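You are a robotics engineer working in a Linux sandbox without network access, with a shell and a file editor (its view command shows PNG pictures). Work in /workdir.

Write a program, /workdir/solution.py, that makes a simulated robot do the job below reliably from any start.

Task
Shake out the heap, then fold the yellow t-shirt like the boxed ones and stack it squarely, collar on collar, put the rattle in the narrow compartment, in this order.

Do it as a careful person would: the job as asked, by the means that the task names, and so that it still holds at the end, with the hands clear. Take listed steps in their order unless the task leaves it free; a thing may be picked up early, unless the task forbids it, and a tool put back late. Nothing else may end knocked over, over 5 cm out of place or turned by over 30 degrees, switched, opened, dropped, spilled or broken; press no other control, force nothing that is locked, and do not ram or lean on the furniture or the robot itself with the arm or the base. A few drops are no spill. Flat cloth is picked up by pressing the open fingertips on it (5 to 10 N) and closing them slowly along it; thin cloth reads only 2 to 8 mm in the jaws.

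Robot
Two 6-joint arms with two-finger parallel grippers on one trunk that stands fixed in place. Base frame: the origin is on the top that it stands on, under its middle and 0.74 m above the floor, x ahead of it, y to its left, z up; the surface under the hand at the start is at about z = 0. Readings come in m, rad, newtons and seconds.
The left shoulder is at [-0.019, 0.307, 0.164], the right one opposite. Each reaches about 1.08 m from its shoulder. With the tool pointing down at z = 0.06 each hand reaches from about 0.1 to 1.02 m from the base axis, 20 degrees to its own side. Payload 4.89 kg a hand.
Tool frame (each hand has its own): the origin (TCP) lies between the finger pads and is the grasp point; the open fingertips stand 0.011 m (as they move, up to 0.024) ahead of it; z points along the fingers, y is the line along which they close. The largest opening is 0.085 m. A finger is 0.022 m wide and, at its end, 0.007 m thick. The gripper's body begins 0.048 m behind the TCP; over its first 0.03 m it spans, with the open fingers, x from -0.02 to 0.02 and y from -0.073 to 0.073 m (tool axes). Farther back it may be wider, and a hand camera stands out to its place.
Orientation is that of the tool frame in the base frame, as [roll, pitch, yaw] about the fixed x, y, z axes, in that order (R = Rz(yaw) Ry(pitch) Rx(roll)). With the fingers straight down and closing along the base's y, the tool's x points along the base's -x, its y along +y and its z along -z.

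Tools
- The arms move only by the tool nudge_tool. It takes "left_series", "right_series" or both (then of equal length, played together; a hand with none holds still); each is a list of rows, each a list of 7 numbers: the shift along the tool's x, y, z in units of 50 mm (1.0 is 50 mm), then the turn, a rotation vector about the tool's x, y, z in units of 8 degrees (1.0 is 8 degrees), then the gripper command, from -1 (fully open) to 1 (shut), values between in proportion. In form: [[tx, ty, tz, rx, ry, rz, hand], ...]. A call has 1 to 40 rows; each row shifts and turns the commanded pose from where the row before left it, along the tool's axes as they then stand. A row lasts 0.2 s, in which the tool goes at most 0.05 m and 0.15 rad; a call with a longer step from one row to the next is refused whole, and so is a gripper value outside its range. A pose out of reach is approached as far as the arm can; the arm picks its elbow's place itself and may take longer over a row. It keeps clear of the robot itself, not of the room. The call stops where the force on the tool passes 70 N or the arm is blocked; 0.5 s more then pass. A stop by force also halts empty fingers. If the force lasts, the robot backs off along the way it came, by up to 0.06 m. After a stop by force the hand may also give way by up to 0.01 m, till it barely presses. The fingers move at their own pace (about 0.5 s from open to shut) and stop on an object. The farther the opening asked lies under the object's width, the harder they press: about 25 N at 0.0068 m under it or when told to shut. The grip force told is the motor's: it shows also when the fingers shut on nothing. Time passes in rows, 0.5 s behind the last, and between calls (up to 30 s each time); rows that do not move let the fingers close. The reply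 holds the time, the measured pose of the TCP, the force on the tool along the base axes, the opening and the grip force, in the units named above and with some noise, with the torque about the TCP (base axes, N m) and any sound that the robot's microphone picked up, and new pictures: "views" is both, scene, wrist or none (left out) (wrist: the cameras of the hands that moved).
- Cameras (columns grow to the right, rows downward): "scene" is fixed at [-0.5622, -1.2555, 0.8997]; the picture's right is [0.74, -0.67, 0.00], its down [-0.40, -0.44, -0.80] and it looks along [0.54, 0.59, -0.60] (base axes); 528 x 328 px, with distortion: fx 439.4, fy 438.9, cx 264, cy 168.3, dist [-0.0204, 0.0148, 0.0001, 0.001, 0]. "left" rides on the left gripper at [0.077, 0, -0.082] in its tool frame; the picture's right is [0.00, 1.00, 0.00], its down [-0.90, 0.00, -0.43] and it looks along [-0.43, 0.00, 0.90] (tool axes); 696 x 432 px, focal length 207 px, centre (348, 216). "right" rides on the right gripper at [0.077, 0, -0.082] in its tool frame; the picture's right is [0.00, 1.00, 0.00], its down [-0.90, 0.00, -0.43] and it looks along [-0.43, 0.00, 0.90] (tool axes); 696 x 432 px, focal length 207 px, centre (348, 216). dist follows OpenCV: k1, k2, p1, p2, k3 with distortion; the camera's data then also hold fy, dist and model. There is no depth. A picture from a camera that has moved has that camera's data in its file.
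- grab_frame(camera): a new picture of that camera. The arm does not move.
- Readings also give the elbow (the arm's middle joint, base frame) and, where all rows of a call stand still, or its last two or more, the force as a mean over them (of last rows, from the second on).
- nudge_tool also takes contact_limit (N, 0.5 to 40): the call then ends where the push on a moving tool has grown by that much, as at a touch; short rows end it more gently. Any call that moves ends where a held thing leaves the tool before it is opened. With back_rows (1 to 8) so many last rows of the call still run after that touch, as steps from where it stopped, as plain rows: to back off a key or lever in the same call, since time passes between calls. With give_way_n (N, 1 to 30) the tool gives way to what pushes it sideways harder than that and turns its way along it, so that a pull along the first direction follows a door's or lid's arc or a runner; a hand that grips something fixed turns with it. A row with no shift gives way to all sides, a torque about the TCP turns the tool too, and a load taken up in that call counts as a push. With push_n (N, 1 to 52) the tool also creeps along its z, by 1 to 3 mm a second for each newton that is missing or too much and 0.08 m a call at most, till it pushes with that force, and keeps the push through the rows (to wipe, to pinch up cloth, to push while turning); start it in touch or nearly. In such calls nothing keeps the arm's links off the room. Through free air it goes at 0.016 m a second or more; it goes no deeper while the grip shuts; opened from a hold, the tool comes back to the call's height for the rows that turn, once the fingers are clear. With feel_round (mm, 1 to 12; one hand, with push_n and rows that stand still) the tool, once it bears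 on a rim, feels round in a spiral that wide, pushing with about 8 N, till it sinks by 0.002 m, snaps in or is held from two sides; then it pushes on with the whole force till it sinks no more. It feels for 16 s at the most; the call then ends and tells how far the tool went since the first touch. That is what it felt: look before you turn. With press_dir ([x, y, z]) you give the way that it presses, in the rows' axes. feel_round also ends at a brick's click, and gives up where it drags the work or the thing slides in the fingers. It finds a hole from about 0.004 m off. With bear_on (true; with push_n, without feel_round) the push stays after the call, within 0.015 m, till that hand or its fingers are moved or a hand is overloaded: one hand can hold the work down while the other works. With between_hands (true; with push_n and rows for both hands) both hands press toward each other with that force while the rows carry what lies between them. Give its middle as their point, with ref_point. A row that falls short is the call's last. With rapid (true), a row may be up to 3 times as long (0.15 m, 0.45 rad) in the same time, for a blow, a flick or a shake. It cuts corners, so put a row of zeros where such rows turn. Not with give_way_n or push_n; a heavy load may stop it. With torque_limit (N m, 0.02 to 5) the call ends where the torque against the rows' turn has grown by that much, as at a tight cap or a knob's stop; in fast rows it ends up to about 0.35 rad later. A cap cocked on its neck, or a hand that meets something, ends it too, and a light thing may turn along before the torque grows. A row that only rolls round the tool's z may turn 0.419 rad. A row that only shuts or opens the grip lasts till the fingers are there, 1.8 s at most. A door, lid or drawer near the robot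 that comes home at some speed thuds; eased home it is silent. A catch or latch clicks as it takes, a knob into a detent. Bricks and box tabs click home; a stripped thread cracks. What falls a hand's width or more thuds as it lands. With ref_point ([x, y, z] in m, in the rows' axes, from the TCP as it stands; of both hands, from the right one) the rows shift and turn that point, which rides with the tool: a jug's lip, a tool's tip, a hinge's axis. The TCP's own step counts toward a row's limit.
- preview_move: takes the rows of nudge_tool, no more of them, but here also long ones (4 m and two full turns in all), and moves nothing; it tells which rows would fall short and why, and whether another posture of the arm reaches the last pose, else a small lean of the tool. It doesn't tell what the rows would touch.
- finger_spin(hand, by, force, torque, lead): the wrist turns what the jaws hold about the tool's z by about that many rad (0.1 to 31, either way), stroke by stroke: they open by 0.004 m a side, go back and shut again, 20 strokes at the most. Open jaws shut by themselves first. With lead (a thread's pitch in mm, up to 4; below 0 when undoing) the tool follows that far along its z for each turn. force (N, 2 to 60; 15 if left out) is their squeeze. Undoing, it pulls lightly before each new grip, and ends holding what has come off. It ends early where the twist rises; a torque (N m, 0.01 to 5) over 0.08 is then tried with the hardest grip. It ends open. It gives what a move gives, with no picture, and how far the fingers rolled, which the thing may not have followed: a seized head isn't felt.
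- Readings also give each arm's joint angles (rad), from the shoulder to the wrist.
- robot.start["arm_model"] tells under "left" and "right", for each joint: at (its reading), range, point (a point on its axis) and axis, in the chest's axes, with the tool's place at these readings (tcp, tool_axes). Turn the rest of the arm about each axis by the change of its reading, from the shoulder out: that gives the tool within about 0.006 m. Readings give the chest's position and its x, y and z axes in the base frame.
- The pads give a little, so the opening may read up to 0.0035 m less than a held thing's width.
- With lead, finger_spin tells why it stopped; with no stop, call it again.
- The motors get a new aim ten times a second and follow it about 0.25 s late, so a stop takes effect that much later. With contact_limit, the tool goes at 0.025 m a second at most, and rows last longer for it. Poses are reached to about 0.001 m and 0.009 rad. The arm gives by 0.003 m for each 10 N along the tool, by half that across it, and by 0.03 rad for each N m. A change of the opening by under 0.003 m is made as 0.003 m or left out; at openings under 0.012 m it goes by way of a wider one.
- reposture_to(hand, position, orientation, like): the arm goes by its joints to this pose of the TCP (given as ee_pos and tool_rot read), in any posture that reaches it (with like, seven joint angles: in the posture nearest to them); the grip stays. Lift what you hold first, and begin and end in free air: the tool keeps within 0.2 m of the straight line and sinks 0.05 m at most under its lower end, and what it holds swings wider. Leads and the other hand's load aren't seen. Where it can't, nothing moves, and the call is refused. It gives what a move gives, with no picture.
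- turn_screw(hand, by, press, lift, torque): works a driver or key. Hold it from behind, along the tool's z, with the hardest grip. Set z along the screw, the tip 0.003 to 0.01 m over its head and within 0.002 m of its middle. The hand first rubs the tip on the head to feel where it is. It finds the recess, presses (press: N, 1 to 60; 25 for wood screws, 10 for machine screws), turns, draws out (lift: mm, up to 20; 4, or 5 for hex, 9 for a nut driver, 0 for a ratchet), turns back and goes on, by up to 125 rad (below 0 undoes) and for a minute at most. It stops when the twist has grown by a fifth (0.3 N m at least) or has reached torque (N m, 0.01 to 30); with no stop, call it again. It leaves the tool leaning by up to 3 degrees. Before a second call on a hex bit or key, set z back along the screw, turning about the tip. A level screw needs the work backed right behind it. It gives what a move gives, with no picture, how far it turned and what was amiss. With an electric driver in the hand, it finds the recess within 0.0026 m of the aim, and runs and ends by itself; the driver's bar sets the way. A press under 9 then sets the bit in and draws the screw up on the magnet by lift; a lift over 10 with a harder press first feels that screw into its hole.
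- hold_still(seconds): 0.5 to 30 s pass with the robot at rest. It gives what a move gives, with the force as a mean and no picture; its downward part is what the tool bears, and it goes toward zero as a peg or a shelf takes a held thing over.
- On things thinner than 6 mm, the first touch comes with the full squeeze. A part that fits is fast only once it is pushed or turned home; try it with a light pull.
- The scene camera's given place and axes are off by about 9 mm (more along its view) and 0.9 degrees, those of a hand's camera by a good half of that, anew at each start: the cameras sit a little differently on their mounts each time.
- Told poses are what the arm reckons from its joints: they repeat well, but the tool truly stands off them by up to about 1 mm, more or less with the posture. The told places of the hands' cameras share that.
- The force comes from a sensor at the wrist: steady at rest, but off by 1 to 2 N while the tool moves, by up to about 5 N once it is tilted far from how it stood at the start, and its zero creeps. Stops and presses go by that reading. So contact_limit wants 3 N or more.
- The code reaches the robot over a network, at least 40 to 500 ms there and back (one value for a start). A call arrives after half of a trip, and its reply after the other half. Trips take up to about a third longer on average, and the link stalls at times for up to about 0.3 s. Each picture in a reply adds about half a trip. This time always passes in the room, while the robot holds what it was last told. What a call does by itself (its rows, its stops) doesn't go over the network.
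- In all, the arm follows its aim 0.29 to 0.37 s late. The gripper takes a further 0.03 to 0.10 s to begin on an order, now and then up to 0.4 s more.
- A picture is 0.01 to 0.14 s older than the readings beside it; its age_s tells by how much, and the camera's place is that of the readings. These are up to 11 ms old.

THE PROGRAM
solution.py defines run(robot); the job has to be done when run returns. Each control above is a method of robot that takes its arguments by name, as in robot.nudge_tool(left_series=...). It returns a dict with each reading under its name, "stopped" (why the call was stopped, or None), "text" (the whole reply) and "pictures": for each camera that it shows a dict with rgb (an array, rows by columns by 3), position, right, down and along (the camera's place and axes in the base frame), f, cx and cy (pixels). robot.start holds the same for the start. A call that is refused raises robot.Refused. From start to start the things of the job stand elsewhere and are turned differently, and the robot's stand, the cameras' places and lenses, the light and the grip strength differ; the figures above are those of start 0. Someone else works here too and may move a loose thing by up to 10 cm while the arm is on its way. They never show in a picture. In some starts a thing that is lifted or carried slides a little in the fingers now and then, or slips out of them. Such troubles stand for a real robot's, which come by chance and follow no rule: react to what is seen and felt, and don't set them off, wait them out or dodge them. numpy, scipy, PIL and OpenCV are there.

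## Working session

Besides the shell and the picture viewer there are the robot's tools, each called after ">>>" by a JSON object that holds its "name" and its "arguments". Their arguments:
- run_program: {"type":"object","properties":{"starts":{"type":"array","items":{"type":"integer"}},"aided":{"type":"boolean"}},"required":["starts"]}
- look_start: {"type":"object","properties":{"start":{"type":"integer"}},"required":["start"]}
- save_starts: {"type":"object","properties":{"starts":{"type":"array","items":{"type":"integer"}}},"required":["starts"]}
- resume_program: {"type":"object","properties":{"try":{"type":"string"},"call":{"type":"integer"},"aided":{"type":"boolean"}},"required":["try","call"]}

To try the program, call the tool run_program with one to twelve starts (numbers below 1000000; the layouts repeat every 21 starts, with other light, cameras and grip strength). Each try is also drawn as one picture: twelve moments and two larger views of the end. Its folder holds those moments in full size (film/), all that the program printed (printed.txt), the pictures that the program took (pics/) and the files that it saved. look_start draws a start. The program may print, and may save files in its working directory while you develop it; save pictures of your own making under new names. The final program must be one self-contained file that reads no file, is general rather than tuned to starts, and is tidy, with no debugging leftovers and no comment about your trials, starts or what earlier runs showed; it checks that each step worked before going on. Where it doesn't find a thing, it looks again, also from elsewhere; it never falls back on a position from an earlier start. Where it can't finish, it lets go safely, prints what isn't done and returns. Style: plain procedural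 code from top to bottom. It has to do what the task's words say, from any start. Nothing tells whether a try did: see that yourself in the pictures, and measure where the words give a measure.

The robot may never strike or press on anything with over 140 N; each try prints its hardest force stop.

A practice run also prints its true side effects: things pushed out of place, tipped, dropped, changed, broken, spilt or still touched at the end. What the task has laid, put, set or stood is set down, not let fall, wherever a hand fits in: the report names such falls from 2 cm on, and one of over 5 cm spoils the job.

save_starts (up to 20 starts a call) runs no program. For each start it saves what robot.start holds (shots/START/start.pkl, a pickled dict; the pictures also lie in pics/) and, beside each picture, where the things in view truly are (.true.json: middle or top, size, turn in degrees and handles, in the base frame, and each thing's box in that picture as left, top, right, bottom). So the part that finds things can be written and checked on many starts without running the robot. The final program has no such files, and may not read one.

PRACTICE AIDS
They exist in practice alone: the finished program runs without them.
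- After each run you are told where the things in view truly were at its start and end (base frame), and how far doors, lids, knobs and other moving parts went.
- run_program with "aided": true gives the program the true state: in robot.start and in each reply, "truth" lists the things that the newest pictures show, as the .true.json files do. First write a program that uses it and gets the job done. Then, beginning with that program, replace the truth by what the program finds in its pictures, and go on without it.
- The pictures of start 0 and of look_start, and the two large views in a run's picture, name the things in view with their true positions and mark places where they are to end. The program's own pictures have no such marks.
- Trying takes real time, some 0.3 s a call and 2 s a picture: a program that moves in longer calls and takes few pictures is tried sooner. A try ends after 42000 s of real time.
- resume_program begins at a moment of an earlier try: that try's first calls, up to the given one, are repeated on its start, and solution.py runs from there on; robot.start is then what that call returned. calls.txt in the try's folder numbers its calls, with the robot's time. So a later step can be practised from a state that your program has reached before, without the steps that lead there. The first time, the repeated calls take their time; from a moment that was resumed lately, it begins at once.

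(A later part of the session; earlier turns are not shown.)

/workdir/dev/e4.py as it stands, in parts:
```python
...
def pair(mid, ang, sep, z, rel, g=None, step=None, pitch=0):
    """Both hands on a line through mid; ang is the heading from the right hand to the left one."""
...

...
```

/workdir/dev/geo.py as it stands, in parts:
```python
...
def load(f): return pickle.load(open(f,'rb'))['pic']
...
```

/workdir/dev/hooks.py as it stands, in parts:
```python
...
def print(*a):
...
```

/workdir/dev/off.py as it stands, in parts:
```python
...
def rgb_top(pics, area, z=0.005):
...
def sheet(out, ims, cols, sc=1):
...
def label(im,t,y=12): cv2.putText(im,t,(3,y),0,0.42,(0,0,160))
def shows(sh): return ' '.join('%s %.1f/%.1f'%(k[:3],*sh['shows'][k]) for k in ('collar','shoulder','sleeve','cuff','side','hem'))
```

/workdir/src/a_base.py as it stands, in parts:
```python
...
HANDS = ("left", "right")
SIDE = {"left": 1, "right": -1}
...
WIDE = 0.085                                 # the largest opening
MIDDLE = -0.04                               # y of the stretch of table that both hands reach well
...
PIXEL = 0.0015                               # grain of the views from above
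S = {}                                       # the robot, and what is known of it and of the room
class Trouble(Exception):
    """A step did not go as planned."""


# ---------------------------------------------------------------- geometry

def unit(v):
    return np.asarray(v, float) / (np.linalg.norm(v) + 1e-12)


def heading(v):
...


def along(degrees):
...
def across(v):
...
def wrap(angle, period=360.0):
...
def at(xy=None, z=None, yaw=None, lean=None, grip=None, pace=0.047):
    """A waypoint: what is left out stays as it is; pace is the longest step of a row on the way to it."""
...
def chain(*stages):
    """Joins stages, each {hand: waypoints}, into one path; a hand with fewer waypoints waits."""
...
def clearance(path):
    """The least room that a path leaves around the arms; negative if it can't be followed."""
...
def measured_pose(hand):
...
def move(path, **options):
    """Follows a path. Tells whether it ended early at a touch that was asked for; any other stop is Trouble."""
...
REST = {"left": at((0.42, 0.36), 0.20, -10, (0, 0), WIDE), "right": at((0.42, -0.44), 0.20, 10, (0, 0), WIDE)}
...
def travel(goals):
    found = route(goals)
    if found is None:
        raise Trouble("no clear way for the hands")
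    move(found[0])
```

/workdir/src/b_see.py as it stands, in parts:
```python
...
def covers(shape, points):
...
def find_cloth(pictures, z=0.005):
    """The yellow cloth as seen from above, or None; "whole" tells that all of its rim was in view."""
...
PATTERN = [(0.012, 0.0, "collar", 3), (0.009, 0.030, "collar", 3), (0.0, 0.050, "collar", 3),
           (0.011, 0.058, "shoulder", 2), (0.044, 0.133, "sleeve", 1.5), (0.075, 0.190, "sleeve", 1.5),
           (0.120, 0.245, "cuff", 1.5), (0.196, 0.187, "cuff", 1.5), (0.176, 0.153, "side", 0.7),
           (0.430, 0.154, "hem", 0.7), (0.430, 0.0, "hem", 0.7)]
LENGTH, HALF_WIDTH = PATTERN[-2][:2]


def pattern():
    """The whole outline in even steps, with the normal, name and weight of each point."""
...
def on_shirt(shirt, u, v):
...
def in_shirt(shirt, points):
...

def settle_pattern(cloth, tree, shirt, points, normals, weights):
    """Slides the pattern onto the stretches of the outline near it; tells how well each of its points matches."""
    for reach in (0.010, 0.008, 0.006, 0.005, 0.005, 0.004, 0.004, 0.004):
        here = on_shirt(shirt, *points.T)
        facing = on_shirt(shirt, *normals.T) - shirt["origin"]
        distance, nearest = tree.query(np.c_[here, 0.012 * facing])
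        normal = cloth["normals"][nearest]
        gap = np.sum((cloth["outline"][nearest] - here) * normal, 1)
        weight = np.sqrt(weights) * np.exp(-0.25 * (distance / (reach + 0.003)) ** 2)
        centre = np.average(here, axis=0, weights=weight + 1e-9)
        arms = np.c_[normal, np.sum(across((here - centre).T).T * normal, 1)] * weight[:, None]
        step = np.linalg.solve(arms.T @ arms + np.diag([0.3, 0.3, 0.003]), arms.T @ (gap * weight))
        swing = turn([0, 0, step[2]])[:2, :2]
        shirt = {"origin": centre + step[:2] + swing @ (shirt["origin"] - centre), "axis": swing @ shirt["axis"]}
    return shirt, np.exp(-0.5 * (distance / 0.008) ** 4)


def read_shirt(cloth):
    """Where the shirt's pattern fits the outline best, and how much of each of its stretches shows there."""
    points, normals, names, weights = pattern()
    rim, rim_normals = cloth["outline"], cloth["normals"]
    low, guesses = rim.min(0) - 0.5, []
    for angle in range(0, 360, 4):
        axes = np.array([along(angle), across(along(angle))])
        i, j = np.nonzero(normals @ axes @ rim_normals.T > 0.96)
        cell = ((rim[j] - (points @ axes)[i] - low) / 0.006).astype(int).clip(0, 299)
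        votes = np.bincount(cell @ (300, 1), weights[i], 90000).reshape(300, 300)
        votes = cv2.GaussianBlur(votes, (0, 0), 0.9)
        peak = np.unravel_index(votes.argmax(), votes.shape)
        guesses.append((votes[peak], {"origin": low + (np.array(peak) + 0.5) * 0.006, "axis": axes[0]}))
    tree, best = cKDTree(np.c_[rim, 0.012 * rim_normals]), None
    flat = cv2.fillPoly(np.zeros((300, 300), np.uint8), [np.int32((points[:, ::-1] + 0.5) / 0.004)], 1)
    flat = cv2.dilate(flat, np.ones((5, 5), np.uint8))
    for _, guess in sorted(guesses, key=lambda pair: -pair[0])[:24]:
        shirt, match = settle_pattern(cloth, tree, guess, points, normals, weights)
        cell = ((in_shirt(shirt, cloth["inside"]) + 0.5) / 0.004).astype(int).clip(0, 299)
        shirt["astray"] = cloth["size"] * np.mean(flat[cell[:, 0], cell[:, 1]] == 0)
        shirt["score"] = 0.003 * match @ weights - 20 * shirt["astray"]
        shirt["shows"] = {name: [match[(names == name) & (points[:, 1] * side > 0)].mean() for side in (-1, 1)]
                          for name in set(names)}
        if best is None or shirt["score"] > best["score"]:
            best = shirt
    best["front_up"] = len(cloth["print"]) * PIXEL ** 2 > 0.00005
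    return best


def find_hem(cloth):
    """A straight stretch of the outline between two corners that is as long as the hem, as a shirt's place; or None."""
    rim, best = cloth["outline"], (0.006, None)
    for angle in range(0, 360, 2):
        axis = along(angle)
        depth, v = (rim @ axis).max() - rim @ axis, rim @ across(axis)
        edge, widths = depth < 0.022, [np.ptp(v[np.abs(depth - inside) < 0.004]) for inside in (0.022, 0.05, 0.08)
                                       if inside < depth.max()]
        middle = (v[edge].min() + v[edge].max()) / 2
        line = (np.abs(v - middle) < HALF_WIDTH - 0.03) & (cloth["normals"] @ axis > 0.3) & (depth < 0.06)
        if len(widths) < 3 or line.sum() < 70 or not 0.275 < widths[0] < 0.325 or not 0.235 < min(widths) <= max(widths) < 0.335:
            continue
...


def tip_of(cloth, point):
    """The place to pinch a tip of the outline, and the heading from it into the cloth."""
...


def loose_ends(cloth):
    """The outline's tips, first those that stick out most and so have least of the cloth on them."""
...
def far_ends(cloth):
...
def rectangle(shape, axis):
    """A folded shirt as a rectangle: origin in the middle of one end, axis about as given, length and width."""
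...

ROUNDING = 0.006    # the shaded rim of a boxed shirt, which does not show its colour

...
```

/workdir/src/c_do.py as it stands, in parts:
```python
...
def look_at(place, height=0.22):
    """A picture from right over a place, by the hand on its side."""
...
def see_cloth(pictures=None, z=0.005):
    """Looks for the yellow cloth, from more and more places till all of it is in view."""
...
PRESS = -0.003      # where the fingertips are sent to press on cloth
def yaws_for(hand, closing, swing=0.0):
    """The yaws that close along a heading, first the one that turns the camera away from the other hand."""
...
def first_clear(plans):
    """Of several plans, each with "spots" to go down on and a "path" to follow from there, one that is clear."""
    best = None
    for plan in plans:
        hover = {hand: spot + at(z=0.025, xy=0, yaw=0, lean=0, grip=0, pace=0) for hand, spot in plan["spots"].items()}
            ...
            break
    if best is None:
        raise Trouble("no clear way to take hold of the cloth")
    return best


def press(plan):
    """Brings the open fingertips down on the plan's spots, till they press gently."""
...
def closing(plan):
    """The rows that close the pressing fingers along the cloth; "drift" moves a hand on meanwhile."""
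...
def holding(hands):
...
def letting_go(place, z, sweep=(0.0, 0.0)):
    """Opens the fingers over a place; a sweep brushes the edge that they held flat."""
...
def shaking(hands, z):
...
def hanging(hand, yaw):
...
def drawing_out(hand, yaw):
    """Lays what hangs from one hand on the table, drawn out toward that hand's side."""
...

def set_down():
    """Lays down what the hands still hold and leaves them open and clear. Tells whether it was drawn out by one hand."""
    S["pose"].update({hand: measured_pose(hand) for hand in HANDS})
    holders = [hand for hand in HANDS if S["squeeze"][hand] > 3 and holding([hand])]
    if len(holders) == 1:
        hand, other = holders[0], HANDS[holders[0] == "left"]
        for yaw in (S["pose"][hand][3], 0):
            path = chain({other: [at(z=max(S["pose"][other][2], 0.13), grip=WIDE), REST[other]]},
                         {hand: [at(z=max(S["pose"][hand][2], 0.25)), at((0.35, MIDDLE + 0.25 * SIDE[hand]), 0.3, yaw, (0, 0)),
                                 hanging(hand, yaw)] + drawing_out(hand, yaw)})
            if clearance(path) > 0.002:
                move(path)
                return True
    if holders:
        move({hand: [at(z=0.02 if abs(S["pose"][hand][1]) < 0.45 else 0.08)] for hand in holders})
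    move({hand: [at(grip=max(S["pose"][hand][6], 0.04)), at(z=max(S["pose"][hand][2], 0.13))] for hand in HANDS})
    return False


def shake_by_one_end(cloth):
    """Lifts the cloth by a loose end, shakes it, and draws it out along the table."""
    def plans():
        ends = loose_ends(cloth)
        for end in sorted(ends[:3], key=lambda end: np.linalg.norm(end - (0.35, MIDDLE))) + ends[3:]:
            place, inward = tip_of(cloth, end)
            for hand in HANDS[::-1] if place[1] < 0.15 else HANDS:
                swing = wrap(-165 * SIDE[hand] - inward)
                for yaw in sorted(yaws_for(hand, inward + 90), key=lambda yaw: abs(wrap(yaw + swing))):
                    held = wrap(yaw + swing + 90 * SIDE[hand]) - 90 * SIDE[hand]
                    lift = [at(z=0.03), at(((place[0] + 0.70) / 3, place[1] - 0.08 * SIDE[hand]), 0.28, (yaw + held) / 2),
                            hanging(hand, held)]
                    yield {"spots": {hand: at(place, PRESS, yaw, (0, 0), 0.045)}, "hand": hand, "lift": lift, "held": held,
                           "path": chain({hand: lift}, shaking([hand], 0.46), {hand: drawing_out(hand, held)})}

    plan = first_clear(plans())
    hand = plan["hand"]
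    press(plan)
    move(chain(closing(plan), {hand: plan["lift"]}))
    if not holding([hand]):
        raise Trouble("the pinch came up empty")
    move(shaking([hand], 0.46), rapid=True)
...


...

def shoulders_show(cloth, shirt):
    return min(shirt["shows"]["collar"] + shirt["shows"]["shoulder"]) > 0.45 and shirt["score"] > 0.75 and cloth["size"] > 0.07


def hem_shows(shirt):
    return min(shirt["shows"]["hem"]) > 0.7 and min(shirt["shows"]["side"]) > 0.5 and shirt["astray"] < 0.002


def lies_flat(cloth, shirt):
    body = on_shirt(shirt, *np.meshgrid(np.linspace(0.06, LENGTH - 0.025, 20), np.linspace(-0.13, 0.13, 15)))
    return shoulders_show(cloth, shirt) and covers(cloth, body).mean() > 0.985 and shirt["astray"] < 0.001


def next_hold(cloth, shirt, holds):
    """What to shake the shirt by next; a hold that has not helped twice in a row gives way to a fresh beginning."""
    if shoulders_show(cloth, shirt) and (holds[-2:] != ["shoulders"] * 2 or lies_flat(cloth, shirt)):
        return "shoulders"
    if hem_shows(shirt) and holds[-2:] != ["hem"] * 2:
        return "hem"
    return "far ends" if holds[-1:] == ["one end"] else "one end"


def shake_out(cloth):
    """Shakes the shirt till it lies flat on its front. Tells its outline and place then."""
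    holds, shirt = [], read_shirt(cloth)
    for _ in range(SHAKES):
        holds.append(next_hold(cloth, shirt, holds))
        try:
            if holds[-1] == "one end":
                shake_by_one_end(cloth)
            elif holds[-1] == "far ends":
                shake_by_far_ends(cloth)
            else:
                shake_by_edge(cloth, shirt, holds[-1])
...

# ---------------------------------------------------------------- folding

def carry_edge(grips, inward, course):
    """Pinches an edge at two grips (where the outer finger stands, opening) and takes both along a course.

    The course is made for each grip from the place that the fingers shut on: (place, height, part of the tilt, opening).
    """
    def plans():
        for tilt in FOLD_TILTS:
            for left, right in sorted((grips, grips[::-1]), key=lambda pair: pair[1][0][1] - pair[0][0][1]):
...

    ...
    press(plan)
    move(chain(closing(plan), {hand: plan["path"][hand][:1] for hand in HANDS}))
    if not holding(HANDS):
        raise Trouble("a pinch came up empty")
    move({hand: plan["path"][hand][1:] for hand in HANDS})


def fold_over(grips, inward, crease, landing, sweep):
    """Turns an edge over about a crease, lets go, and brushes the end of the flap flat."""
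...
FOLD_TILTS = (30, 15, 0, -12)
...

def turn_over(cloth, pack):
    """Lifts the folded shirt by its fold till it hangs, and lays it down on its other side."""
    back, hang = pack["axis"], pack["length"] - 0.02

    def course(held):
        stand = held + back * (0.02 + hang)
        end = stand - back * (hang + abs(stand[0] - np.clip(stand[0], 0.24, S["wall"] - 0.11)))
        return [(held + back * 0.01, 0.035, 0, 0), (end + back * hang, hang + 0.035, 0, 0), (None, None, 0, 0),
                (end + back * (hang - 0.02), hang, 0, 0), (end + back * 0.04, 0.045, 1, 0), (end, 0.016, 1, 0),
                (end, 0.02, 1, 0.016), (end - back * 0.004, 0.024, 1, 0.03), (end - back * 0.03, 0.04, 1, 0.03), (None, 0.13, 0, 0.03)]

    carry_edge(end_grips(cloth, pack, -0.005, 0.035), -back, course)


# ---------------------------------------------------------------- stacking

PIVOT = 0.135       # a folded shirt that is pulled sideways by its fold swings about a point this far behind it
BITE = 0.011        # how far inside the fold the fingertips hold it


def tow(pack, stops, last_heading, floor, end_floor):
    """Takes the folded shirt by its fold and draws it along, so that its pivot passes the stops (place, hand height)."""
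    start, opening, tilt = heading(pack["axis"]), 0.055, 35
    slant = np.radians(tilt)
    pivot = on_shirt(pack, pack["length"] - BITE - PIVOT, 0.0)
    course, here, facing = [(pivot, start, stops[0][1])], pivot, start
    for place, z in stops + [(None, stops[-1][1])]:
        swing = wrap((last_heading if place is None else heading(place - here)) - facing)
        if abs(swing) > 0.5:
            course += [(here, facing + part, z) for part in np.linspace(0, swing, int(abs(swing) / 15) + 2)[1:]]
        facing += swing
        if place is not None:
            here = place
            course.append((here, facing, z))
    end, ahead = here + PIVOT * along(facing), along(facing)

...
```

```bash
cd /workdir; cp -r src dev/src_019; python3 - <<'E'
s=open('src/a_base.py').read()
s=s.replace('''    """A step did not go as planned."""
''','''    """A step did not go as planned."""


class Blocked(Trouble):
    """There is no clear way to do a step; nothing has moved."""
''')
s=s.replace('raise Trouble("no clear way for the hands")','raise Blocked("no clear way for the hands")')
open('src/a_base.py','w').write(s)

s=open('src/b_see.py').read()
i,j=s.index('def find_hem'),s.index('def tip_of')
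s=s[:i]+'''def shoulders_show(cloth, shirt):
    return min(shirt["shows"]["collar"] + shirt["shows"]["shoulder"]) > 0.45 and shirt["score"] > 0.75 and cloth["size"] > 0.07


def flat_place(cloth, shirt):
    """The place of a shirt that lies open and flat, with its axis down the middle of the body; else None."""
    if cloth["size"] < 0.12 or not shoulders_show(cloth, shirt):
        return None
    lower_body = cloth["inside"][in_shirt(shirt, cloth["inside"])[:, 0] > 0.25]
    shirt = {**shirt, "axis": unit(lower_body.mean(0) - shirt["origin"])}
    body = on_shirt(shirt, *np.meshgrid(np.linspace(0.07, LENGTH - 0.045, 20), np.linspace(-0.128, 0.128, 15)))
    u, v = in_shirt(shirt, cloth["outline"]).T
    sleeves = min(v[u < 0.22].max(), -v[u < 0.22].min()) > HALF_WIDTH + 0.015
    return shirt if covers(cloth, body).mean() > 0.99 and sleeves and u.min() > -0.012 else None


def find_hem(cloth):
    """A straight stretch of the outline between two corners that is as long as the hem, as a shirt's place; or None."""
    rim, best = cloth["outline"], (0.006, None)
    for angle in range(0, 360, 2) if cloth["size"] > 0.066 else ():
        axis = along(angle)
        depth, v = (rim @ axis).max() - rim @ axis, rim @ across(axis)
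        widths = [np.ptp(v[np.abs(depth - inside) < 0.004]) for inside in (0.022, 0.05, 0.08)]
        middle = (v[depth < 0.022].min() + v[depth < 0.022].max()) / 2
        line = (np.abs(v - middle) < HALF_WIDTH - 0.03) & (cloth["normals"] @ axis > 0.3) & (depth < 0.06)
        fits = line.sum() > 70 and 0.275 < widths[0] < 0.325 and 0.235 < min(widths) and max(widths) < 0.335
        if fits and np.std(depth[line]) < best[0]:
            origin = (np.median(rim[line] @ axis) - LENGTH) * axis + middle * across(axis)
            best = (np.std(depth[line]), {"origin": origin, "axis": axis, "width": widths[0]})
    return best[1]


'''+s[j:]
s=s.replace('''ROUNDING = 0.006 ''','''def is_neat(cloth, pack, length, width):
    """Whether the outline is a full rectangle of about this size, but for the shoulders, with nothing sticking out."""
    u, v = in_shirt(pack, cloth["outline"]).T
    core = np.meshgrid(np.linspace(0.055, pack["length"] - 0.018, 12), np.linspace(-1, 1, 12) * (pack["width"] / 2 - 0.015))
    return (abs(pack["length"] - length) < 0.024 and abs(pack["width"] - width) < 0.02 and covers(cloth, on_shirt(pack, *core)).all()
            and np.abs(v).max() < pack["width"] / 2 + 0.014 and u.max() < pack["length"] + 0.014)


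def faces_up(cloth, pack):
    """Whether the print shows where it does when the collar lies spread on top, in the middle."""
    if len(cloth["print"]) * PIXEL ** 2 < 0.001:
        return False
    u, v = in_shirt(pack, np.median(cloth["print"], axis=0))
    return abs(u - PRINT_AT) < 0.022 and abs(v) < 0.02


ROUNDING = 0.006 ''')
s=s.replace('''LENGTH, HALF_WIDTH = PATTERN[-2][:2]
''','''LENGTH, HALF_WIDTH = PATTERN[-2][:2]
PRINT_AT = 0.145    # u of the print on the chest
''')
open('src/b_see.py','w').write(s)

s=open('src/c_do.py').read()
s=s.replace('raise Trouble("no clear way to take hold of the cloth")','raise Blocked("no clear way to take hold of the cloth")')
i,j=s.index('def set_down'),s.index('# ---------------------------------------------------------------- folding')
s=s[:i]+'''def set_down():
    """Lays down what the hands still hold and leaves them open and clear. Tells the way it trails, if one hand drew it out."""
    S["pose"].update({hand: measured_pose(hand) for hand in HANDS})
    holders = [hand for hand in HANDS if S["squeeze"][hand] > 3 and holding([hand])]
    if len(holders) == 1 and S["pose"][holders[0]][2] > 0.15:
        hand, other = holders[0], HANDS[holders[0] == "left"]
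        for yaw in (S["pose"][hand][3], 0):
            path = chain({other: [at(z=max(S["pose"][other][2], 0.13), grip=WIDE), REST[other]]},
                         {hand: [at(z=max(S["pose"][hand][2], 0.25)), at((0.35, MIDDLE + 0.25 * SIDE[hand]), 0.3, yaw, (0, 0)),
                                 hanging(hand, yaw)] + drawing_out(hand, yaw)})
            if clearance(path) > 0.002:
                move(path)
                return (0, -SIDE[hand])
    if holders:
        move({hand: [at(z=0.018, pace=0.01 if S["pose"][hand][2] < 0.15 else 0.047)] for hand in holders}, contact_limit=6.0)
    move({hand: [at(grip=max(S["pose"][hand][6], 0.04)), at(z=max(S["pose"][hand][2], 0.13))] for hand in HANDS})
    return None


def shake_by_one_end(cloth, trail):
    """Lifts the cloth by a loose end, shakes it, and draws it out along the table. Tells the way it trails.

    What hung lowest and so trails the last time is a corner of the shirt, and the end to take.
    """
    def plans():
        ends = loose_ends(cloth)
        if trail is None:
            ends[:3] = sorted(ends[:3], key=lambda end: np.linalg.norm(end - (0.35, MIDDLE)))
        else:
            ends.sort(key=lambda end: -end @ trail)
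        for end in ends:
            place, inward = tip_of(cloth, end)
            for hand in HANDS[::-1] if place[1] < 0.05 else HANDS:
                swing = wrap(-165 * SIDE[hand] - inward)
                for yaw in sorted(yaws_for(hand, inward + 90), key=lambda yaw: abs(wrap(yaw + swing))):
                    held = wrap(yaw + swing + 90 * SIDE[hand]) - 90 * SIDE[hand]
                    lift = [at(z=0.03), at(((place[0] + 0.70) / 3, place[1] - 0.08 * SIDE[hand]), 0.28, (yaw + held) / 2),
                            hanging(hand, held)]
                    yield {"spots": {hand: at(place, PRESS, yaw, (0, 0), 0.045)}, "hand": hand, "lift": lift, "held": held,
                           "path": chain({hand: lift}, shaking([hand], 0.46), {hand: drawing_out(hand, held)})}

    plan = first_clear(plans())
    hand = plan["hand"]
    press(plan)
    move(chain(closing(plan), {hand: plan["lift"]}))
    if not holding([hand]):
        raise Trouble("the pinch came up empty")
    move(shaking([hand], 0.46), rapid=True)
    move({hand: drawing_out(hand, plan["held"])})
    return (0, -SIDE[hand])


def side_by_side(x, apart, z, yaws, lean=0.0, pace=0.047):
    return {hand: [at((x, MIDDLE + SIDE[hand] * apart / 2), z, yaws[hand], (lean, 0), pace=pace)] for hand in HANDS}


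def shake_by_two(grips, hang, way_for, longest=None, margin=0.125, sweep=0.0):
    """Lifts the cloth by two grips (place, closing heading, opening), shakes it and lays it down. Tells the way it trails.

    It is laid away from the robot (way 1), up to a margin from the wall, or toward the robot (way -1).
    With longest, the hands first part by up to that much, till they feel the cloth taut between them.
    """
    def shake_and_lay(way, apart, yaws, lean):
        far = min(S["wall"], 0.73) - margin
        first, last = (0.175, far) if way > 0 else (far + 0.03 + 0.0006 * lean, 0.245 if apart < 0.33 else 0.30)
        down = side_by_side(last, apart, 0.007, yaws, pace=0.028)
        return (chain(side_by_side(0.31, apart, hang, yaws), shaking(HANDS, hang), side_by_side(first, apart, hang, yaws, lean)),
                chain(side_by_side(last - 0.05 * way, apart, 0.03, yaws), down,
                      {hand: letting_go(down[hand][0][:2], 0.007, (way * sweep, 0)) for hand in HANDS}))

    def plans():
        for left, right in sorted((grips, grips[::-1]), key=lambda pair: pair[1][0][1] - pair[0][0][1]):
            grip, line = {"left": left, "right": right}, left[0] - right[0]
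            swing, middle = wrap(90 - heading(line)), (left[0] + right[0]) / 2
            if abs(swing) > 115:
                continue
            way = way_for(swing)
            apart = min(np.linalg.norm(line) + 0.003, 0.50)
            options = {hand: yaws_for(hand, grip[hand][1], swing) for hand in HANDS}
            for pick in ((0, 0), (0, 1), (1, 0)):
                yaw = {hand: options[hand][k] for hand, k in zip(HANDS, pick)}
                held = {hand: yaw[hand] + swing for hand in HANDS}
                halfway = {hand: [at(z=0.025), at((middle + (0.31, MIDDLE)) / 2 + SIDE[hand] * apart / 2 * along(90 - swing / 2),
                                                  0.6 * hang, held[hand] - swing / 2)] for hand in HANDS}
                lift = chain(halfway, side_by_side(0.31, apart, hang, held))
                for lean in (-22, -32, -42) if way > 0 else (0, 25, 40, 52):
                    yield {"spots": {hand: at(grip[hand][0], PRESS, yaw[hand], (0, 0), grip[hand][2]) for hand in HANDS},
                           "lift": lift, "held": held, "way_to_lay": way, "lean": lean, "apart": apart,
                           "path": chain(lift, *shake_and_lay(way, max(apart, (longest or 0) - 0.06), held, lean))}

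    plan = first_clear(plans())
    apart = plan["apart"]
    press(plan)
    move(chain(closing(plan), plan["lift"]))
    if longest and holding(HANDS):
        move(side_by_side(0.31, longest, hang, plan["held"], pace=0.004), contact_limit=3.0)
        apart = np.linalg.norm(S["pose"]["left"][:2] - S["pose"]["right"][:2]) - 0.016
    for path, rapid in zip(shake_and_lay(plan["way_to_lay"], apart, plan["held"], plan["lean"]), (True, False)):
        if not holding(HANDS):
            raise Trouble("a hand lost the cloth")
        move(path, rapid=rapid)
    return (-plan["way_to_lay"], 0)


def shake_by_far_ends(cloth):
    grips = [(place, inward + 90, 0.045) for place, inward in (tip_of(cloth, end) for end in far_ends(cloth))]
    return shake_by_two(grips, 0.32, lambda swing: -1, longest=0.54)


def edge_grips(cloth, shirt, edge, half_apart, inward):
    """Two grips just inside the edge that runs across the shirt at about u = edge."""
    rim, grips = in_shirt(shirt, cloth["outline"]), []
    for v in (-half_apart, half_apart):
        beside = rim[(np.abs(rim[:, 1] - v) < 0.004) & (np.abs(rim[:, 0] - edge) < 0.03), 0]
        u = inward * min(inward * beside, default=inward * edge) + inward * 0.0205
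        grips.append((on_shirt(shirt, u, v), heading(shirt["axis"]), 0.035))
    return grips


def shake_by_shoulders(cloth, shirt):
    """Lays the shirt on its other side: collar and sleeves droop toward the side that was under, and so end up spread."""
    return shake_by_two(edge_grips(cloth, shirt, 0.045, 0.135, 1), 0.40,
                        lambda swing: np.sign(along(heading(shirt["axis"]) + swing)[0]), sweep=0.025)


def shake_by_hem(cloth, hem):
    return shake_by_two(edge_grips(cloth, hem, LENGTH, hem["width"] / 2 - 0.018, -1), 0.45, lambda swing: 1, margin=0.10)


def holds_for(cloth, shirt, trail, done):
    """What the shirt can be shaken by now, the best first. Holds that keep failing give way to a fresh beginning."""
    hem, by_edges = find_hem(cloth), len(done) >= 5 and set(done[-5:]) <= {"shoulders", "hem"}
    tired = by_edges or (hem and done[-2:] == ["shoulders"] * 2)
    if shoulders_show(cloth, shirt) and (not tired or (shirt["front_up"] and done[-6:] != ["shoulders"] * 6)):
        yield "shoulders", lambda: shake_by_shoulders(cloth, shirt)
    if hem and not by_edges and done[-2:] != ["hem"] * 2:
        yield "hem", lambda: shake_by_hem(cloth, hem)
    drawn_out = np.linalg.norm(np.subtract(*far_ends(cloth))) > 0.39
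    if done[-1:] == ["one end"] and trail is not None and (drawn_out or done[-3:] == ["one end"] * 3):
        yield "far ends", lambda: shake_by_far_ends(cloth)
    yield "one end", lambda: shake_by_one_end(cloth, trail)


def shake_out(cloth):
    """Shakes the shirt till it lies open and flat on its front. Tells its outline and place then."""
    done, trail, shirt = [], None, read_shirt(cloth)
    while S["shakes left"] > 0:
        S["shakes left"] -= 1
        for name, shake in holds_for(cloth, shirt, trail, done):
            try:
                trail = shake()
            except Blocked:
                continue
            except Trouble as trouble:
                print("Trying again:", trouble)
                trail, name = set_down(), "one end"
            done.append(name)
            break
        cloth = see_cloth()
        shirt = read_shirt(cloth)
        if not shirt["front_up"] and flat_place(cloth, shirt):
            return cloth, flat_place(cloth, shirt)
    raise Trouble("the shirt would not lie flat")


'''+s[j:]

s=s.replace('''    move(chain(closing(plan), {hand: plan["path"][hand][:1] for hand in HANDS}))
    if not holding(HANDS):
        raise Trouble("a pinch came up empty")
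    move({hand: plan["path"][hand][1:] for hand in HANDS})
''','''    shut = closing(plan)
    move(chain(shut, {hand: plan["path"][hand][:1] for hand in HANDS}))
    if holding(HANDS):
        move({hand: plan["path"][hand][1:] for hand in HANDS})
        return True
    move({hand: [at(spot[:2], 0.01, None, spot[4:6])] + letting_go(spot[:2], 0.01) for hand, spot in plan["spots"].items()})
    return False
''').replace('''    shut = closing(plan)
    move(chain(shut, {hand''','''    move(chain(closing(plan), {hand''')
s=s.replace('''(place, height, part of the tilt, opening).
''','''(place, height, part of the tilt, opening).
    Tells whether both pinches held; if not, the edge is put back.
''').replace('for tilt in FOLD_TILTS:','for tilt in (30, 15, 0, -12):')
i,j=s.index('    carry_edge(grips, inward, course)\n\n\nFOLD_TILTS'),s.index('def turn_over')
s=s[:i]+'''    return carry_edge(grips, inward, course)


def fold_side(cloth, shirt, side, crease):
    """Folds one side in, sleeve and all. Tells the outline and the shirt's place afterwards."""
    for _ in range(3):
        rim, grips = in_shirt(shirt, cloth["outline"]) * (1, side), []
        for stretch in (np.abs(rim[:, 0] - 0.125) < 0.02, np.abs(rim[:, 0] - (rim[rim[:, 1] > crease, 0].max() - 0.03)) < 0.008):
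            u, v = rim[stretch][rim[stretch, 1].argmax()]
            inset, opening = (0.008, 0.032) if v > 0.18 else (0.003, 0.028)
            grips.append((on_shirt(shirt, u, side * (v - inset)), opening))
            if v < crease + 0.035:
                raise Trouble("a side would not stay folded")
        fold_over(grips, -side * across(shirt["axis"]), on_shirt(shirt, 0.0, side * crease), 0.012, 0.05)
        stays = rim[:, 1] < crease - 0.03
        points, normals = rim[stays] * (1, side), in_shirt(shirt, shirt["origin"] + cloth["normals"][stays])
        cloth = see_cloth()
        shirt, match = settle_pattern(cloth, shirt, points, normals, np.ones(len(points)))
        if match.mean() < 0.7:
            raise Trouble("the shirt was pulled out of shape")
        if (side * in_shirt(shirt, cloth["outline"])[:, 1]).max() < crease + 0.022:
            return cloth, shirt
    raise Trouble("a side would not fold")


def see_pack(place, axis, z=0.012):
    """The outline of the folded shirt, seen from right over it, and its rectangle."""
    cloth = see_cloth(look_at(place), z)
    return cloth, rectangle(cloth, axis)


def end_grips(cloth, pack, inset):
    """Two grips on the end that lies opposite the collar."""
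    rim = in_shirt(pack, cloth["outline"])
    return [(on_shirt(pack, rim[np.abs(rim[:, 1] - v) < 0.005, 0].max() - inset, v), 0.035) for v in (-0.062, 0.062)]


def fold_hem(cloth, strip, crease):
    """Folds the hem up to the shoulders. Tells the outline and its rectangle afterwards."""
    for _ in range(3):
        if fold_over(end_grips(cloth, strip, 0.004), -strip["axis"], on_shirt(strip, crease, 0.0), 0.028, 0.04):
            return see_pack(on_shirt(strip, crease / 2, 0.0), strip["axis"])
        cloth = see_cloth()
        strip = rectangle(cloth, strip["axis"])
    raise Trouble("the hem would not be picked up")


'''+s[j:]
i,j=s.index('def turn_over'),s.index('# ---------------------------------------------------------------- stacking')
s=s[:i]+'''def turn_over(cloth, pack):
    """Lifts the folded shirt by its fold till it hangs, and lays it on its other side. Tells outline and rectangle afterwards."""
    back, hang = pack["axis"], pack["length"] - 0.02

    def course(held):
        stand = held + back * (0.02 + hang)
        end = stand - back * (hang + abs(stand[0] - np.clip(stand[0], 0.24, S["wall"] - 0.11)))
        return [(held + back * 0.01, 0.035, 0, 0), (end + back * hang, hang + 0.035, 0, 0), (None, None, 0, 0),
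                (end + back * (hang - 0.02), hang, 0, 0), (end + back * 0.04, 0.045, 1, 0), (end, 0.016, 1, 0),
                (end, 0.02, 1, 0.016), (end - back * 0.004, 0.024, 1, 0.03), (end - back * 0.03, 0.04, 1, 0.03), (None, 0.13, 0, 0.03)]

    for _ in range(3):
        if carry_edge(end_grips(cloth, pack, -0.005), -back, course):
            return see_pack((S["pose"]["left"][:2] + S["pose"]["right"][:2]) / 2 + 0.13 * back, -back)
        cloth, pack = see_pack(cloth["inside"].mean(0), back)
    raise Trouble("the folded shirt would not be picked up")


def fold_like(pile, cloth, shirt):
    """Folds the shirt, which lies on its front, to the size of the boxed ones and turns its front up. Tells its rectangle."""
    for side in (1, -1):
        cloth, shirt = fold_side(cloth, shirt, side, pile["width"] / 2 - 0.004)
    strip = rectangle(cloth, shirt["axis"])
    if not is_neat(cloth, strip, LENGTH - 0.012, pile["width"] - 0.006):
        raise Trouble("the sides are not folded neatly")
    cloth, pack = fold_hem(cloth, strip, pile["length"] - 0.004)
    if not is_neat(cloth, pack, pile["length"] - 0.008, pile["width"]):
        raise Trouble("the hem is not folded neatly")
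    cloth, pack = turn_over(cloth, pack)
    if not is_neat(cloth, pack, pile["length"], pile["width"]) or not faces_up(cloth, pack):
        raise Trouble("the folded shirt did not turn over neatly")
    return pack


'''+s[j:]
open('src/c_do.py','w').write(s)

s=open('src/b_see.py').read()
s=s.replace('def settle_pattern(cloth, tree, shirt, points, normals, weights):','def settle_pattern(cloth, shirt, points, normals, weights):')
s=s.replace('''tells how well each of its points matches."""
''','''tells how well each of its points matches."""
    tree = cKDTree(np.c_[cloth["outline"], 0.012 * cloth["normals"]])
''')
s=s.replace('    tree, best = cKDTree(np.c_[rim, 0.012 * rim_normals]), None\n','    best = None\n').replace('settle_pattern(cloth, tree, guess','settle_pattern(cloth, guess')
open('src/b_see.py','w').write(s)
E
cat > /tmp/t9.py <<'E'
exec(open('/workdir/dev/dry.py').read())
C=pickle.load(open('/tmp/cloths.pkl','rb'))
for k,(c,t,w) in C.items():
    if len(c['print'])>500 and c['size']<0.05:
        for ax in ((1,0),(-1,0)):
            p=rectangle(c,np.array(ax,float)); print(k,'%.3f %.3f'%(p['length'],p['width']),in_shirt(p,np.median(c['print'],axis=0)),is_neat(c,p,0.227,0.187),faces_up(c,p))
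    if c['size']>0.066:
        s=read_shirt(c); print(k,'%.3f'%c['size'],'F' if s['front_up'] else ' ','flat' if flat_place(c,s) else '    ',[n for n,_ in holds_for(c,s,(1,0),['far ends'])])
E
python3 /tmp/t9.py
```

```text
008_start0/p005 0.089        ['hem', 'one end']
008_start0/p009 0.085        ['shoulders', 'one end']
008_start1/p009 0.067        ['one end']
008_start2/p005 0.087        ['shoulders', 'one end']
008_start2/p007 0.123        ['shoulders', 'hem', 'one end']
008_start2/p009 0.126        ['shoulders', 'hem', 'one end']
008_start3/p007 0.101 F      ['shoulders', 'one end']
008_start4/p007 0.087        ['shoulders', 'hem', 'one end']
008_start5/p005 0.085        ['shoulders', 'one end']
008_start5/p007 0.122        ['shoulders', 'hem', 'one end']
008_start5/p009 0.098        ['hem', 'one end']
011_start2/p001 0.086        ['shoulders', 'one end']
011_start2/p004 0.127   flat ['shoulders', 'hem', 'one end']
011_start2/p007 0.104        ['shoulders', 'one end']
011_start2/p010 0.072        ['one end']
012_start2/p001 0.072        ['one end']
012_start2/p008 0.248 0.175 [ 0.074 -0.017] False False
012_start2/p008 0.252 0.175 [0.181 0.017] False False
013_start2/p001 0.072        ['one end']
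015_start2/p002 0.238 0.176 [0.146 0.011] True True
015_start2/p002 0.229 0.176 [ 0.094 -0.011] False False
015_start2/p011 0.232 0.166 [0.084 0.001] False False
015_start2/p011 0.233 0.166 [ 0.15  -0.001] False True
018_start200/p005 0.097        ['hem', 'one end']
018_start200/p008 0.066 F      ['one end']
018_start200/p009 0.083        ['hem', 'one end']
018_start201/p009 0.073        ['one end']
018_start202/p007 0.088        ['shoulders', 'one end']
018_start202/p008 0.124        ['hem', 'one end']
018_start203/p005 0.101        ['hem', 'one end']
018_start203/p006 0.130 F      ['hem', 'one end']
018_start203/p007 0.190 0.422 [ 0.117 -0.01 ] False False
018_start203/p007 0.171 0.422 [0.089 0.01 ] False False
018_start203/p008 0.100        ['hem', 'one end']
018_start204/p005 0.090        ['shoulders', 'one end']
018_start204/p006 0.128        ['hem', 'one end']
018_start204/p008 0.080        ['shoulders', 'one end']
018_start204/p009 0.114        ['shoulders', 'one end']
018_start205/p008 0.085 F      ['hem', 'one end']
018_start206/p005 0.103 F      ['hem', 'one end']
018_start206/p006 0.129        ['hem', 'one end']
018_start206/p008 0.086 F      ['shoulders', 'one end']
018_start206/p009 0.129        ['hem', 'one end']
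018_start207/p005 0.089        ['shoulders', 'one end']
018_start207/p006 0.126   flat ['shoulders', 'hem', 'one end']
018_start207/p007 0.103        ['shoulders', 'one end']
018_start207/p008 0.076        ['one end']
018_start207/p010 0.240 0.203 [ 0.143 -0.005] True True
018_start207/p010 0.233 0.203 [0.102 0.005] False False
018_start208/p005 0.098        ['hem', 'one end']
018_start208/p006 0.129 F      ['hem', 'one end']
018_start208/p007 0.128        ['hem', 'one end']
018_start208/p009 0.081        ['shoulders', 'one end']
018_start209/p005 0.095        ['hem', 'one end']
018_start209/p006 0.127 F      ['hem', 'one end']
018_start209/p007 0.119        ['hem', 'one end']
018_start209/p009 0.071        ['one end']
018_start211/p005 0.087        ['shoulders', 'one end']
018_start211/p006 0.114        ['hem', 'one end']
018_start211/p007 0.114        ['hem', 'one end']
018_start211/p008 0.114        ['hem', 'one end']
019_start207/p009 0.238 0.201 [0.096 0.003] True False
019_start207/p009 0.243 0.201 [ 0.15  -0.003] True True
```

```bash
cd /workdir; cat > /tmp/t10.py <<'E'
exec(open('/workdir/dev/off.py').read())
ims=[]
for f in sys.argv[1:]:
    d=pickle.load(open(f,'rb')); S['wall']=d['wall']; c=find_cloth(d['pictures'],d['z']); s=read_shirt(c); print(f,'%.2f'%s['score'],shows(s),bool(flat_place(c,s)))
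    area=(*(c['outline'].min(0)-0.04),*(c['outline'].max(0)+0.04)); im=rgb_top(d['pictures'],area); im=cv2.resize(im,None,fx=2,fy=2,interpolation=cv2.INTER_CUBIC)
    for pts,col in ((c['outline'],(255,0,0)),(on_shirt(s,*pattern()[0].T),(0,0,255))):
        for q in pts: cv2.circle(im,(int((q[1]-area[1])/PIXEL*2),int((q[0]-area[0])/PIXEL*2)),1,col,-1)
    label(im,f[5:-10]); ims.append(im)
sheet('v/a.png',ims,min(len(ims),3),1 if len(ims)<3 else 0.8)
E
cp /tmp/t10.py dev/fit.py; python3 dev/fit.py runs/018_start206/p009_cloth.pkl runs/018_start204/p006_cloth.pkl
```

```text
runs/018_start206/p009_cloth.pkl 1.07 col 0.6/0.4 sho 1.0/1.0 sle 0.4/0.6 cuf 0.1/0.7 sid 0.2/0.1 hem 0.6/0.7 False
runs/018_start204/p006_cloth.pkl 1.03 col 0.0/0.0 sho 0.3/0.0 sle 0.8/0.8 cuf 0.9/0.2 sid 0.9/0.9 hem 0.7/0.4 False
```

View /workdir/v/a.png

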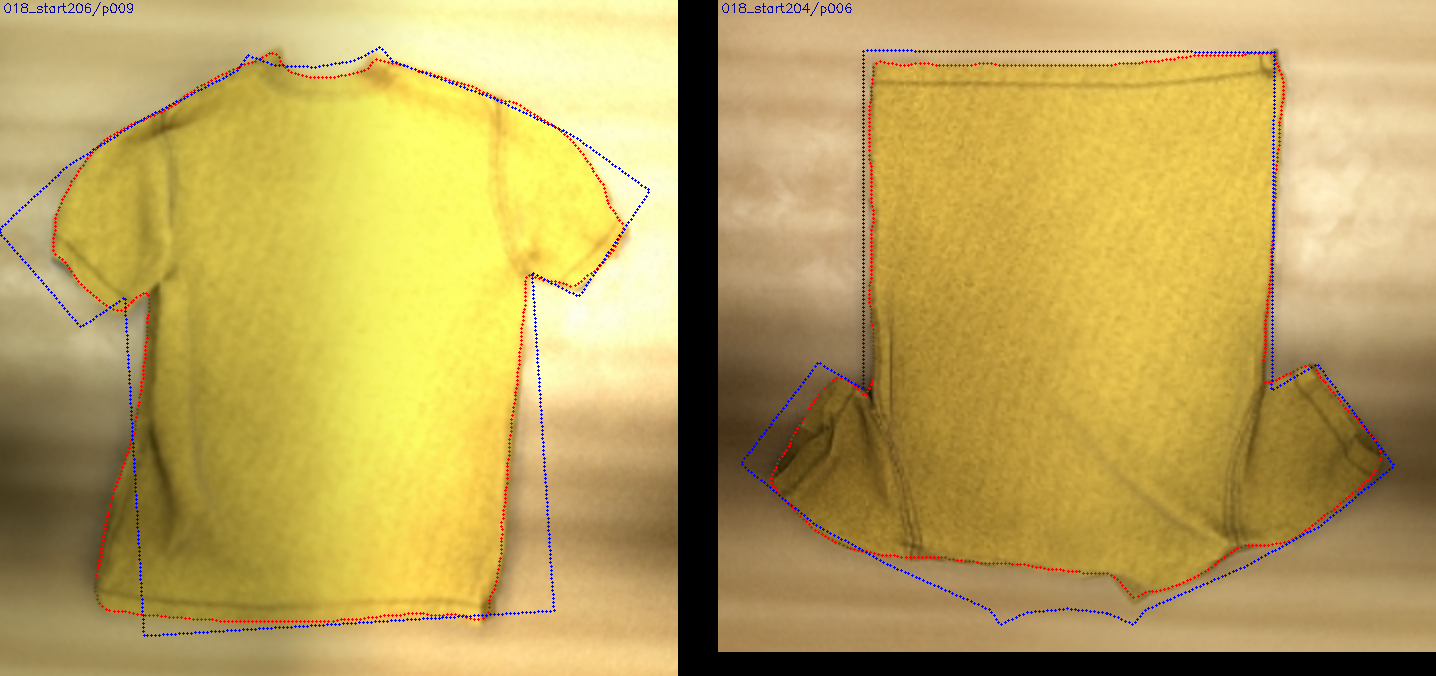

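```bash
cd /workdir; cat > /tmp/t9.py <<'E'
exec(open('/workdir/dev/dry.py').read())
C=pickle.load(open('/tmp/cloths.pkl','rb'))
for k,(c,t,w) in C.items():
    if c['size']>0.066 and t:
        s=read_shirt(c); e=np.linalg.norm(on_shirt(s,0.008,0.0)-t['neck'][:2])
        if min(s['shows']['shoulder'])>0.2 or e<0.025: print(k,'%.3f'%c['size'],'%.2f'%s['score'],shows(s),'err %.3f'%e,shoulders_show(c,s),'astray %.4f'%s['astray'])
E
python3 /tmp/t9.py
```

```text
008_start0/p009 0.085 1.25 col 1.0/1.0 sho 1.0/1.0 sle 0.4/0.8 cuf 0.0/0.8 sid 0.0/0.8 hem 0.0/0.0 err 0.007 True astray 0.0006
008_start1/p009 0.067 0.64 col 0.8/0.9 sho 0.0/0.1 sle 0.0/0.5 cuf 0.0/0.4 sid 0.0/0.7 hem 0.0/0.1 err 0.010 False astray 0.0009
008_start2/p005 0.087 1.25 col 1.0/1.0 sho 1.0/0.9 sle 1.0/0.0 cuf 1.0/0.0 sid 0.8/0.0 hem 0.0/0.0 err 0.004 True astray 0.0000
008_start2/p007 0.123 1.17 col 1.0/1.0 sho 0.9/0.7 sle 0.0/0.7 cuf 0.0/0.0 sid 0.7/0.5 hem 1.0/0.7 err 0.005 True astray 0.0000
008_start2/p009 0.126 1.31 col 1.0/0.9 sho 1.0/1.0 sle 0.1/0.6 cuf 0.0/0.1 sid 0.9/1.0 hem 0.4/0.6 err 0.002 True astray 0.0000
008_start3/p007 0.101 0.79 col 1.0/1.0 sho 0.8/0.8 sle 0.4/0.0 cuf 0.0/0.2 sid 0.2/0.0 hem 0.0/0.0 err 0.003 True astray 0.0000
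008_start4/p007 0.087 0.80 col 0.9/0.5 sho 0.9/0.9 sle 0.5/0.5 cuf 0.0/0.2 sid 0.1/0.0 hem 0.0/0.0 err 0.010 True astray 0.0000
008_start5/p005 0.085 1.15 col 0.9/1.0 sho 1.0/0.6 sle 1.0/0.0 cuf 1.0/0.0 sid 0.7/0.0 hem 0.0/0.0 err 0.008 True astray 0.0001
008_start5/p007 0.122 1.03 col 1.0/0.8 sho 0.9/0.8 sle 0.1/0.0 cuf 0.0/0.0 sid 0.7/0.9 hem 0.9/0.1 err 0.016 True astray 0.0000
011_start2/p001 0.086 1.24 col 1.0/1.0 sho 1.0/0.9 sle 1.0/0.0 cuf 1.0/0.0 sid 0.8/0.0 hem 0.0/0.0 err 0.004 True astray 0.0000
011_start2/p004 0.127 1.31 col 0.9/1.0 sho 1.0/1.0 sle 0.7/0.2 cuf 0.3/0.0 sid 1.0/0.9 hem 0.3/0.0 err 0.009 True astray 0.0000
011_start2/p007 0.104 1.04 col 0.9/0.9 sho 1.0/0.5 sle 0.7/0.0 cuf 0.5/0.0 sid 1.0/0.0 hem 0.4/0.0 err 0.010 True astray 0.0000
011_start2/p010 0.072 0.55 col 1.0/1.0 sho 0.2/0.5 sle 0.0/0.0 cuf 0.0/0.0 sid 0.0/0.0 hem 0.3/0.0 err 0.005 False astray 0.0000
012_start2/p001 0.072 0.55 col 1.0/1.0 sho 0.2/0.5 sle 0.0/0.0 cuf 0.0/0.0 sid 0.0/0.0 hem 0.3/0.0 err 0.005 False astray 0.0000
013_start2/p001 0.072 0.55 col 1.0/1.0 sho 0.2/0.5 sle 0.0/0.0 cuf 0.0/0.0 sid 0.0/0.0 hem 0.3/0.0 err 0.005 False astray 0.0000
018_start200/p008 0.066 0.73 col 1.0/1.0 sho 0.6/0.9 sle 0.0/0.0 cuf 0.0/0.0 sid 0.0/0.6 hem 0.0/0.0 err 0.000 False astray 0.0000
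018_start201/p009 0.073 0.82 col 0.9/0.5 sho 0.3/0.0 sle 1.0/0.0 cuf 0.9/0.0 sid 0.4/0.0 hem 0.5/0.0 err 0.011 False astray 0.0010
018_start202/p007 0.088 1.31 col 1.0/1.0 sho 1.0/1.0 sle 0.4/1.0 cuf 0.0/0.8 sid 0.0/0.9 hem 0.0/0.0 err 0.002 True astray 0.0000
018_start202/p008 0.124 0.88 col 0.8/0.1 sho 0.8/0.4 sle 0.2/0.4 cuf 0.0/0.2 sid 0.9/1.0 hem 0.0/0.1 err 0.023 False astray 0.0000
018_start203/p006 0.130 0.76 col 0.0/0.0 sho 0.3/0.3 sle 0.5/0.5 cuf 0.0/0.0 sid 0.4/0.9 hem 0.8/1.0 err 0.080 False astray 0.0003
018_start204/p005 0.090 1.31 col 0.9/1.0 sho 1.0/0.8 sle 1.0/0.6 cuf 1.0/0.1 sid 0.5/0.0 hem 0.0/0.0 err 0.004 True astray 0.0000
018_start204/p008 0.080 1.18 col 0.9/1.0 sho 0.5/1.0 sle 0.0/1.0 cuf 0.0/0.9 sid 0.0/0.9 hem 0.0/0.1 err 0.007 True astray 0.0000
018_start204/p009 0.114 1.25 col 1.0/0.9 sho 1.0/1.0 sle 0.3/1.0 cuf 0.0/1.0 sid 0.0/0.3 hem 0.0/0.4 err 0.001 True astray 0.0000
018_start205/p008 0.085 0.50 col 0.2/0.2 sho 0.7/1.0 sle 0.3/0.5 cuf 0.0/0.3 sid 0.0/0.2 hem 0.0/0.0 err 0.188 False astray 0.0057
018_start206/p008 0.086 1.34 col 1.0/0.9 sho 1.0/1.0 sle 0.6/1.0 cuf 0.0/0.9 sid 0.0/0.8 hem 0.0/0.0 err 0.004 True astray 0.0001
018_start206/p009 0.129 1.07 col 0.6/0.4 sho 1.0/1.0 sle 0.4/0.6 cuf 0.1/0.7 sid 0.2/0.1 hem 0.6/0.7 err 0.012 False astray 0.0016
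018_start207/p005 0.089 1.31 col 1.0/1.0 sho 1.0/1.0 sle 0.9/0.3 cuf 1.0/0.0 sid 0.8/0.0 hem 0.0/0.0 err 0.001 True astray 0.0000
018_start207/p006 0.126 1.27 col 0.8/0.9 sho 1.0/1.0 sle 0.3/0.1 cuf 0.6/0.0 sid 1.0/1.0 hem 0.3/0.2 err 0.010 True astray 0.0000
018_start207/p007 0.103 1.02 col 0.8/0.9 sho 0.9/0.5 sle 0.3/0.0 cuf 0.6/0.0 sid 0.9/0.0 hem 0.4/0.4 err 0.012 True astray 0.0000
018_start207/p008 0.076 0.63 col 1.0/1.0 sho 0.3/0.6 sle 0.0/0.0 cuf 0.0/0.0 sid 0.0/0.0 hem 0.5/0.4 err 0.005 False astray 0.0000
018_start208/p007 0.128 1.03 col 0.4/0.1 sho 0.8/0.7 sle 0.3/1.0 cuf 0.0/0.8 sid 0.7/0.7 hem 0.0/0.0 err 0.018 False astray 0.0000
018_start208/p009 0.081 0.95 col 1.0/1.0 sho 0.7/1.0 sle 0.2/1.0 cuf 0.0/0.7 sid 0.0/0.0 hem 0.0/0.0 err 0.003 True astray 0.0044
018_start209/p009 0.071 0.64 col 0.9/0.9 sho 1.0/0.5 sle 0.3/0.1 cuf 0.2/0.2 sid 0.0/0.0 hem 0.0/0.0 err 0.279 False astray 0.0054
018_start211/p005 0.087 1.14 col 1.0/0.8 sho 1.0/0.7 sle 0.9/0.2 cuf 0.9/0.0 sid 0.6/0.0 hem 0.0/0.0 err 0.005 True astray 0.0006
```

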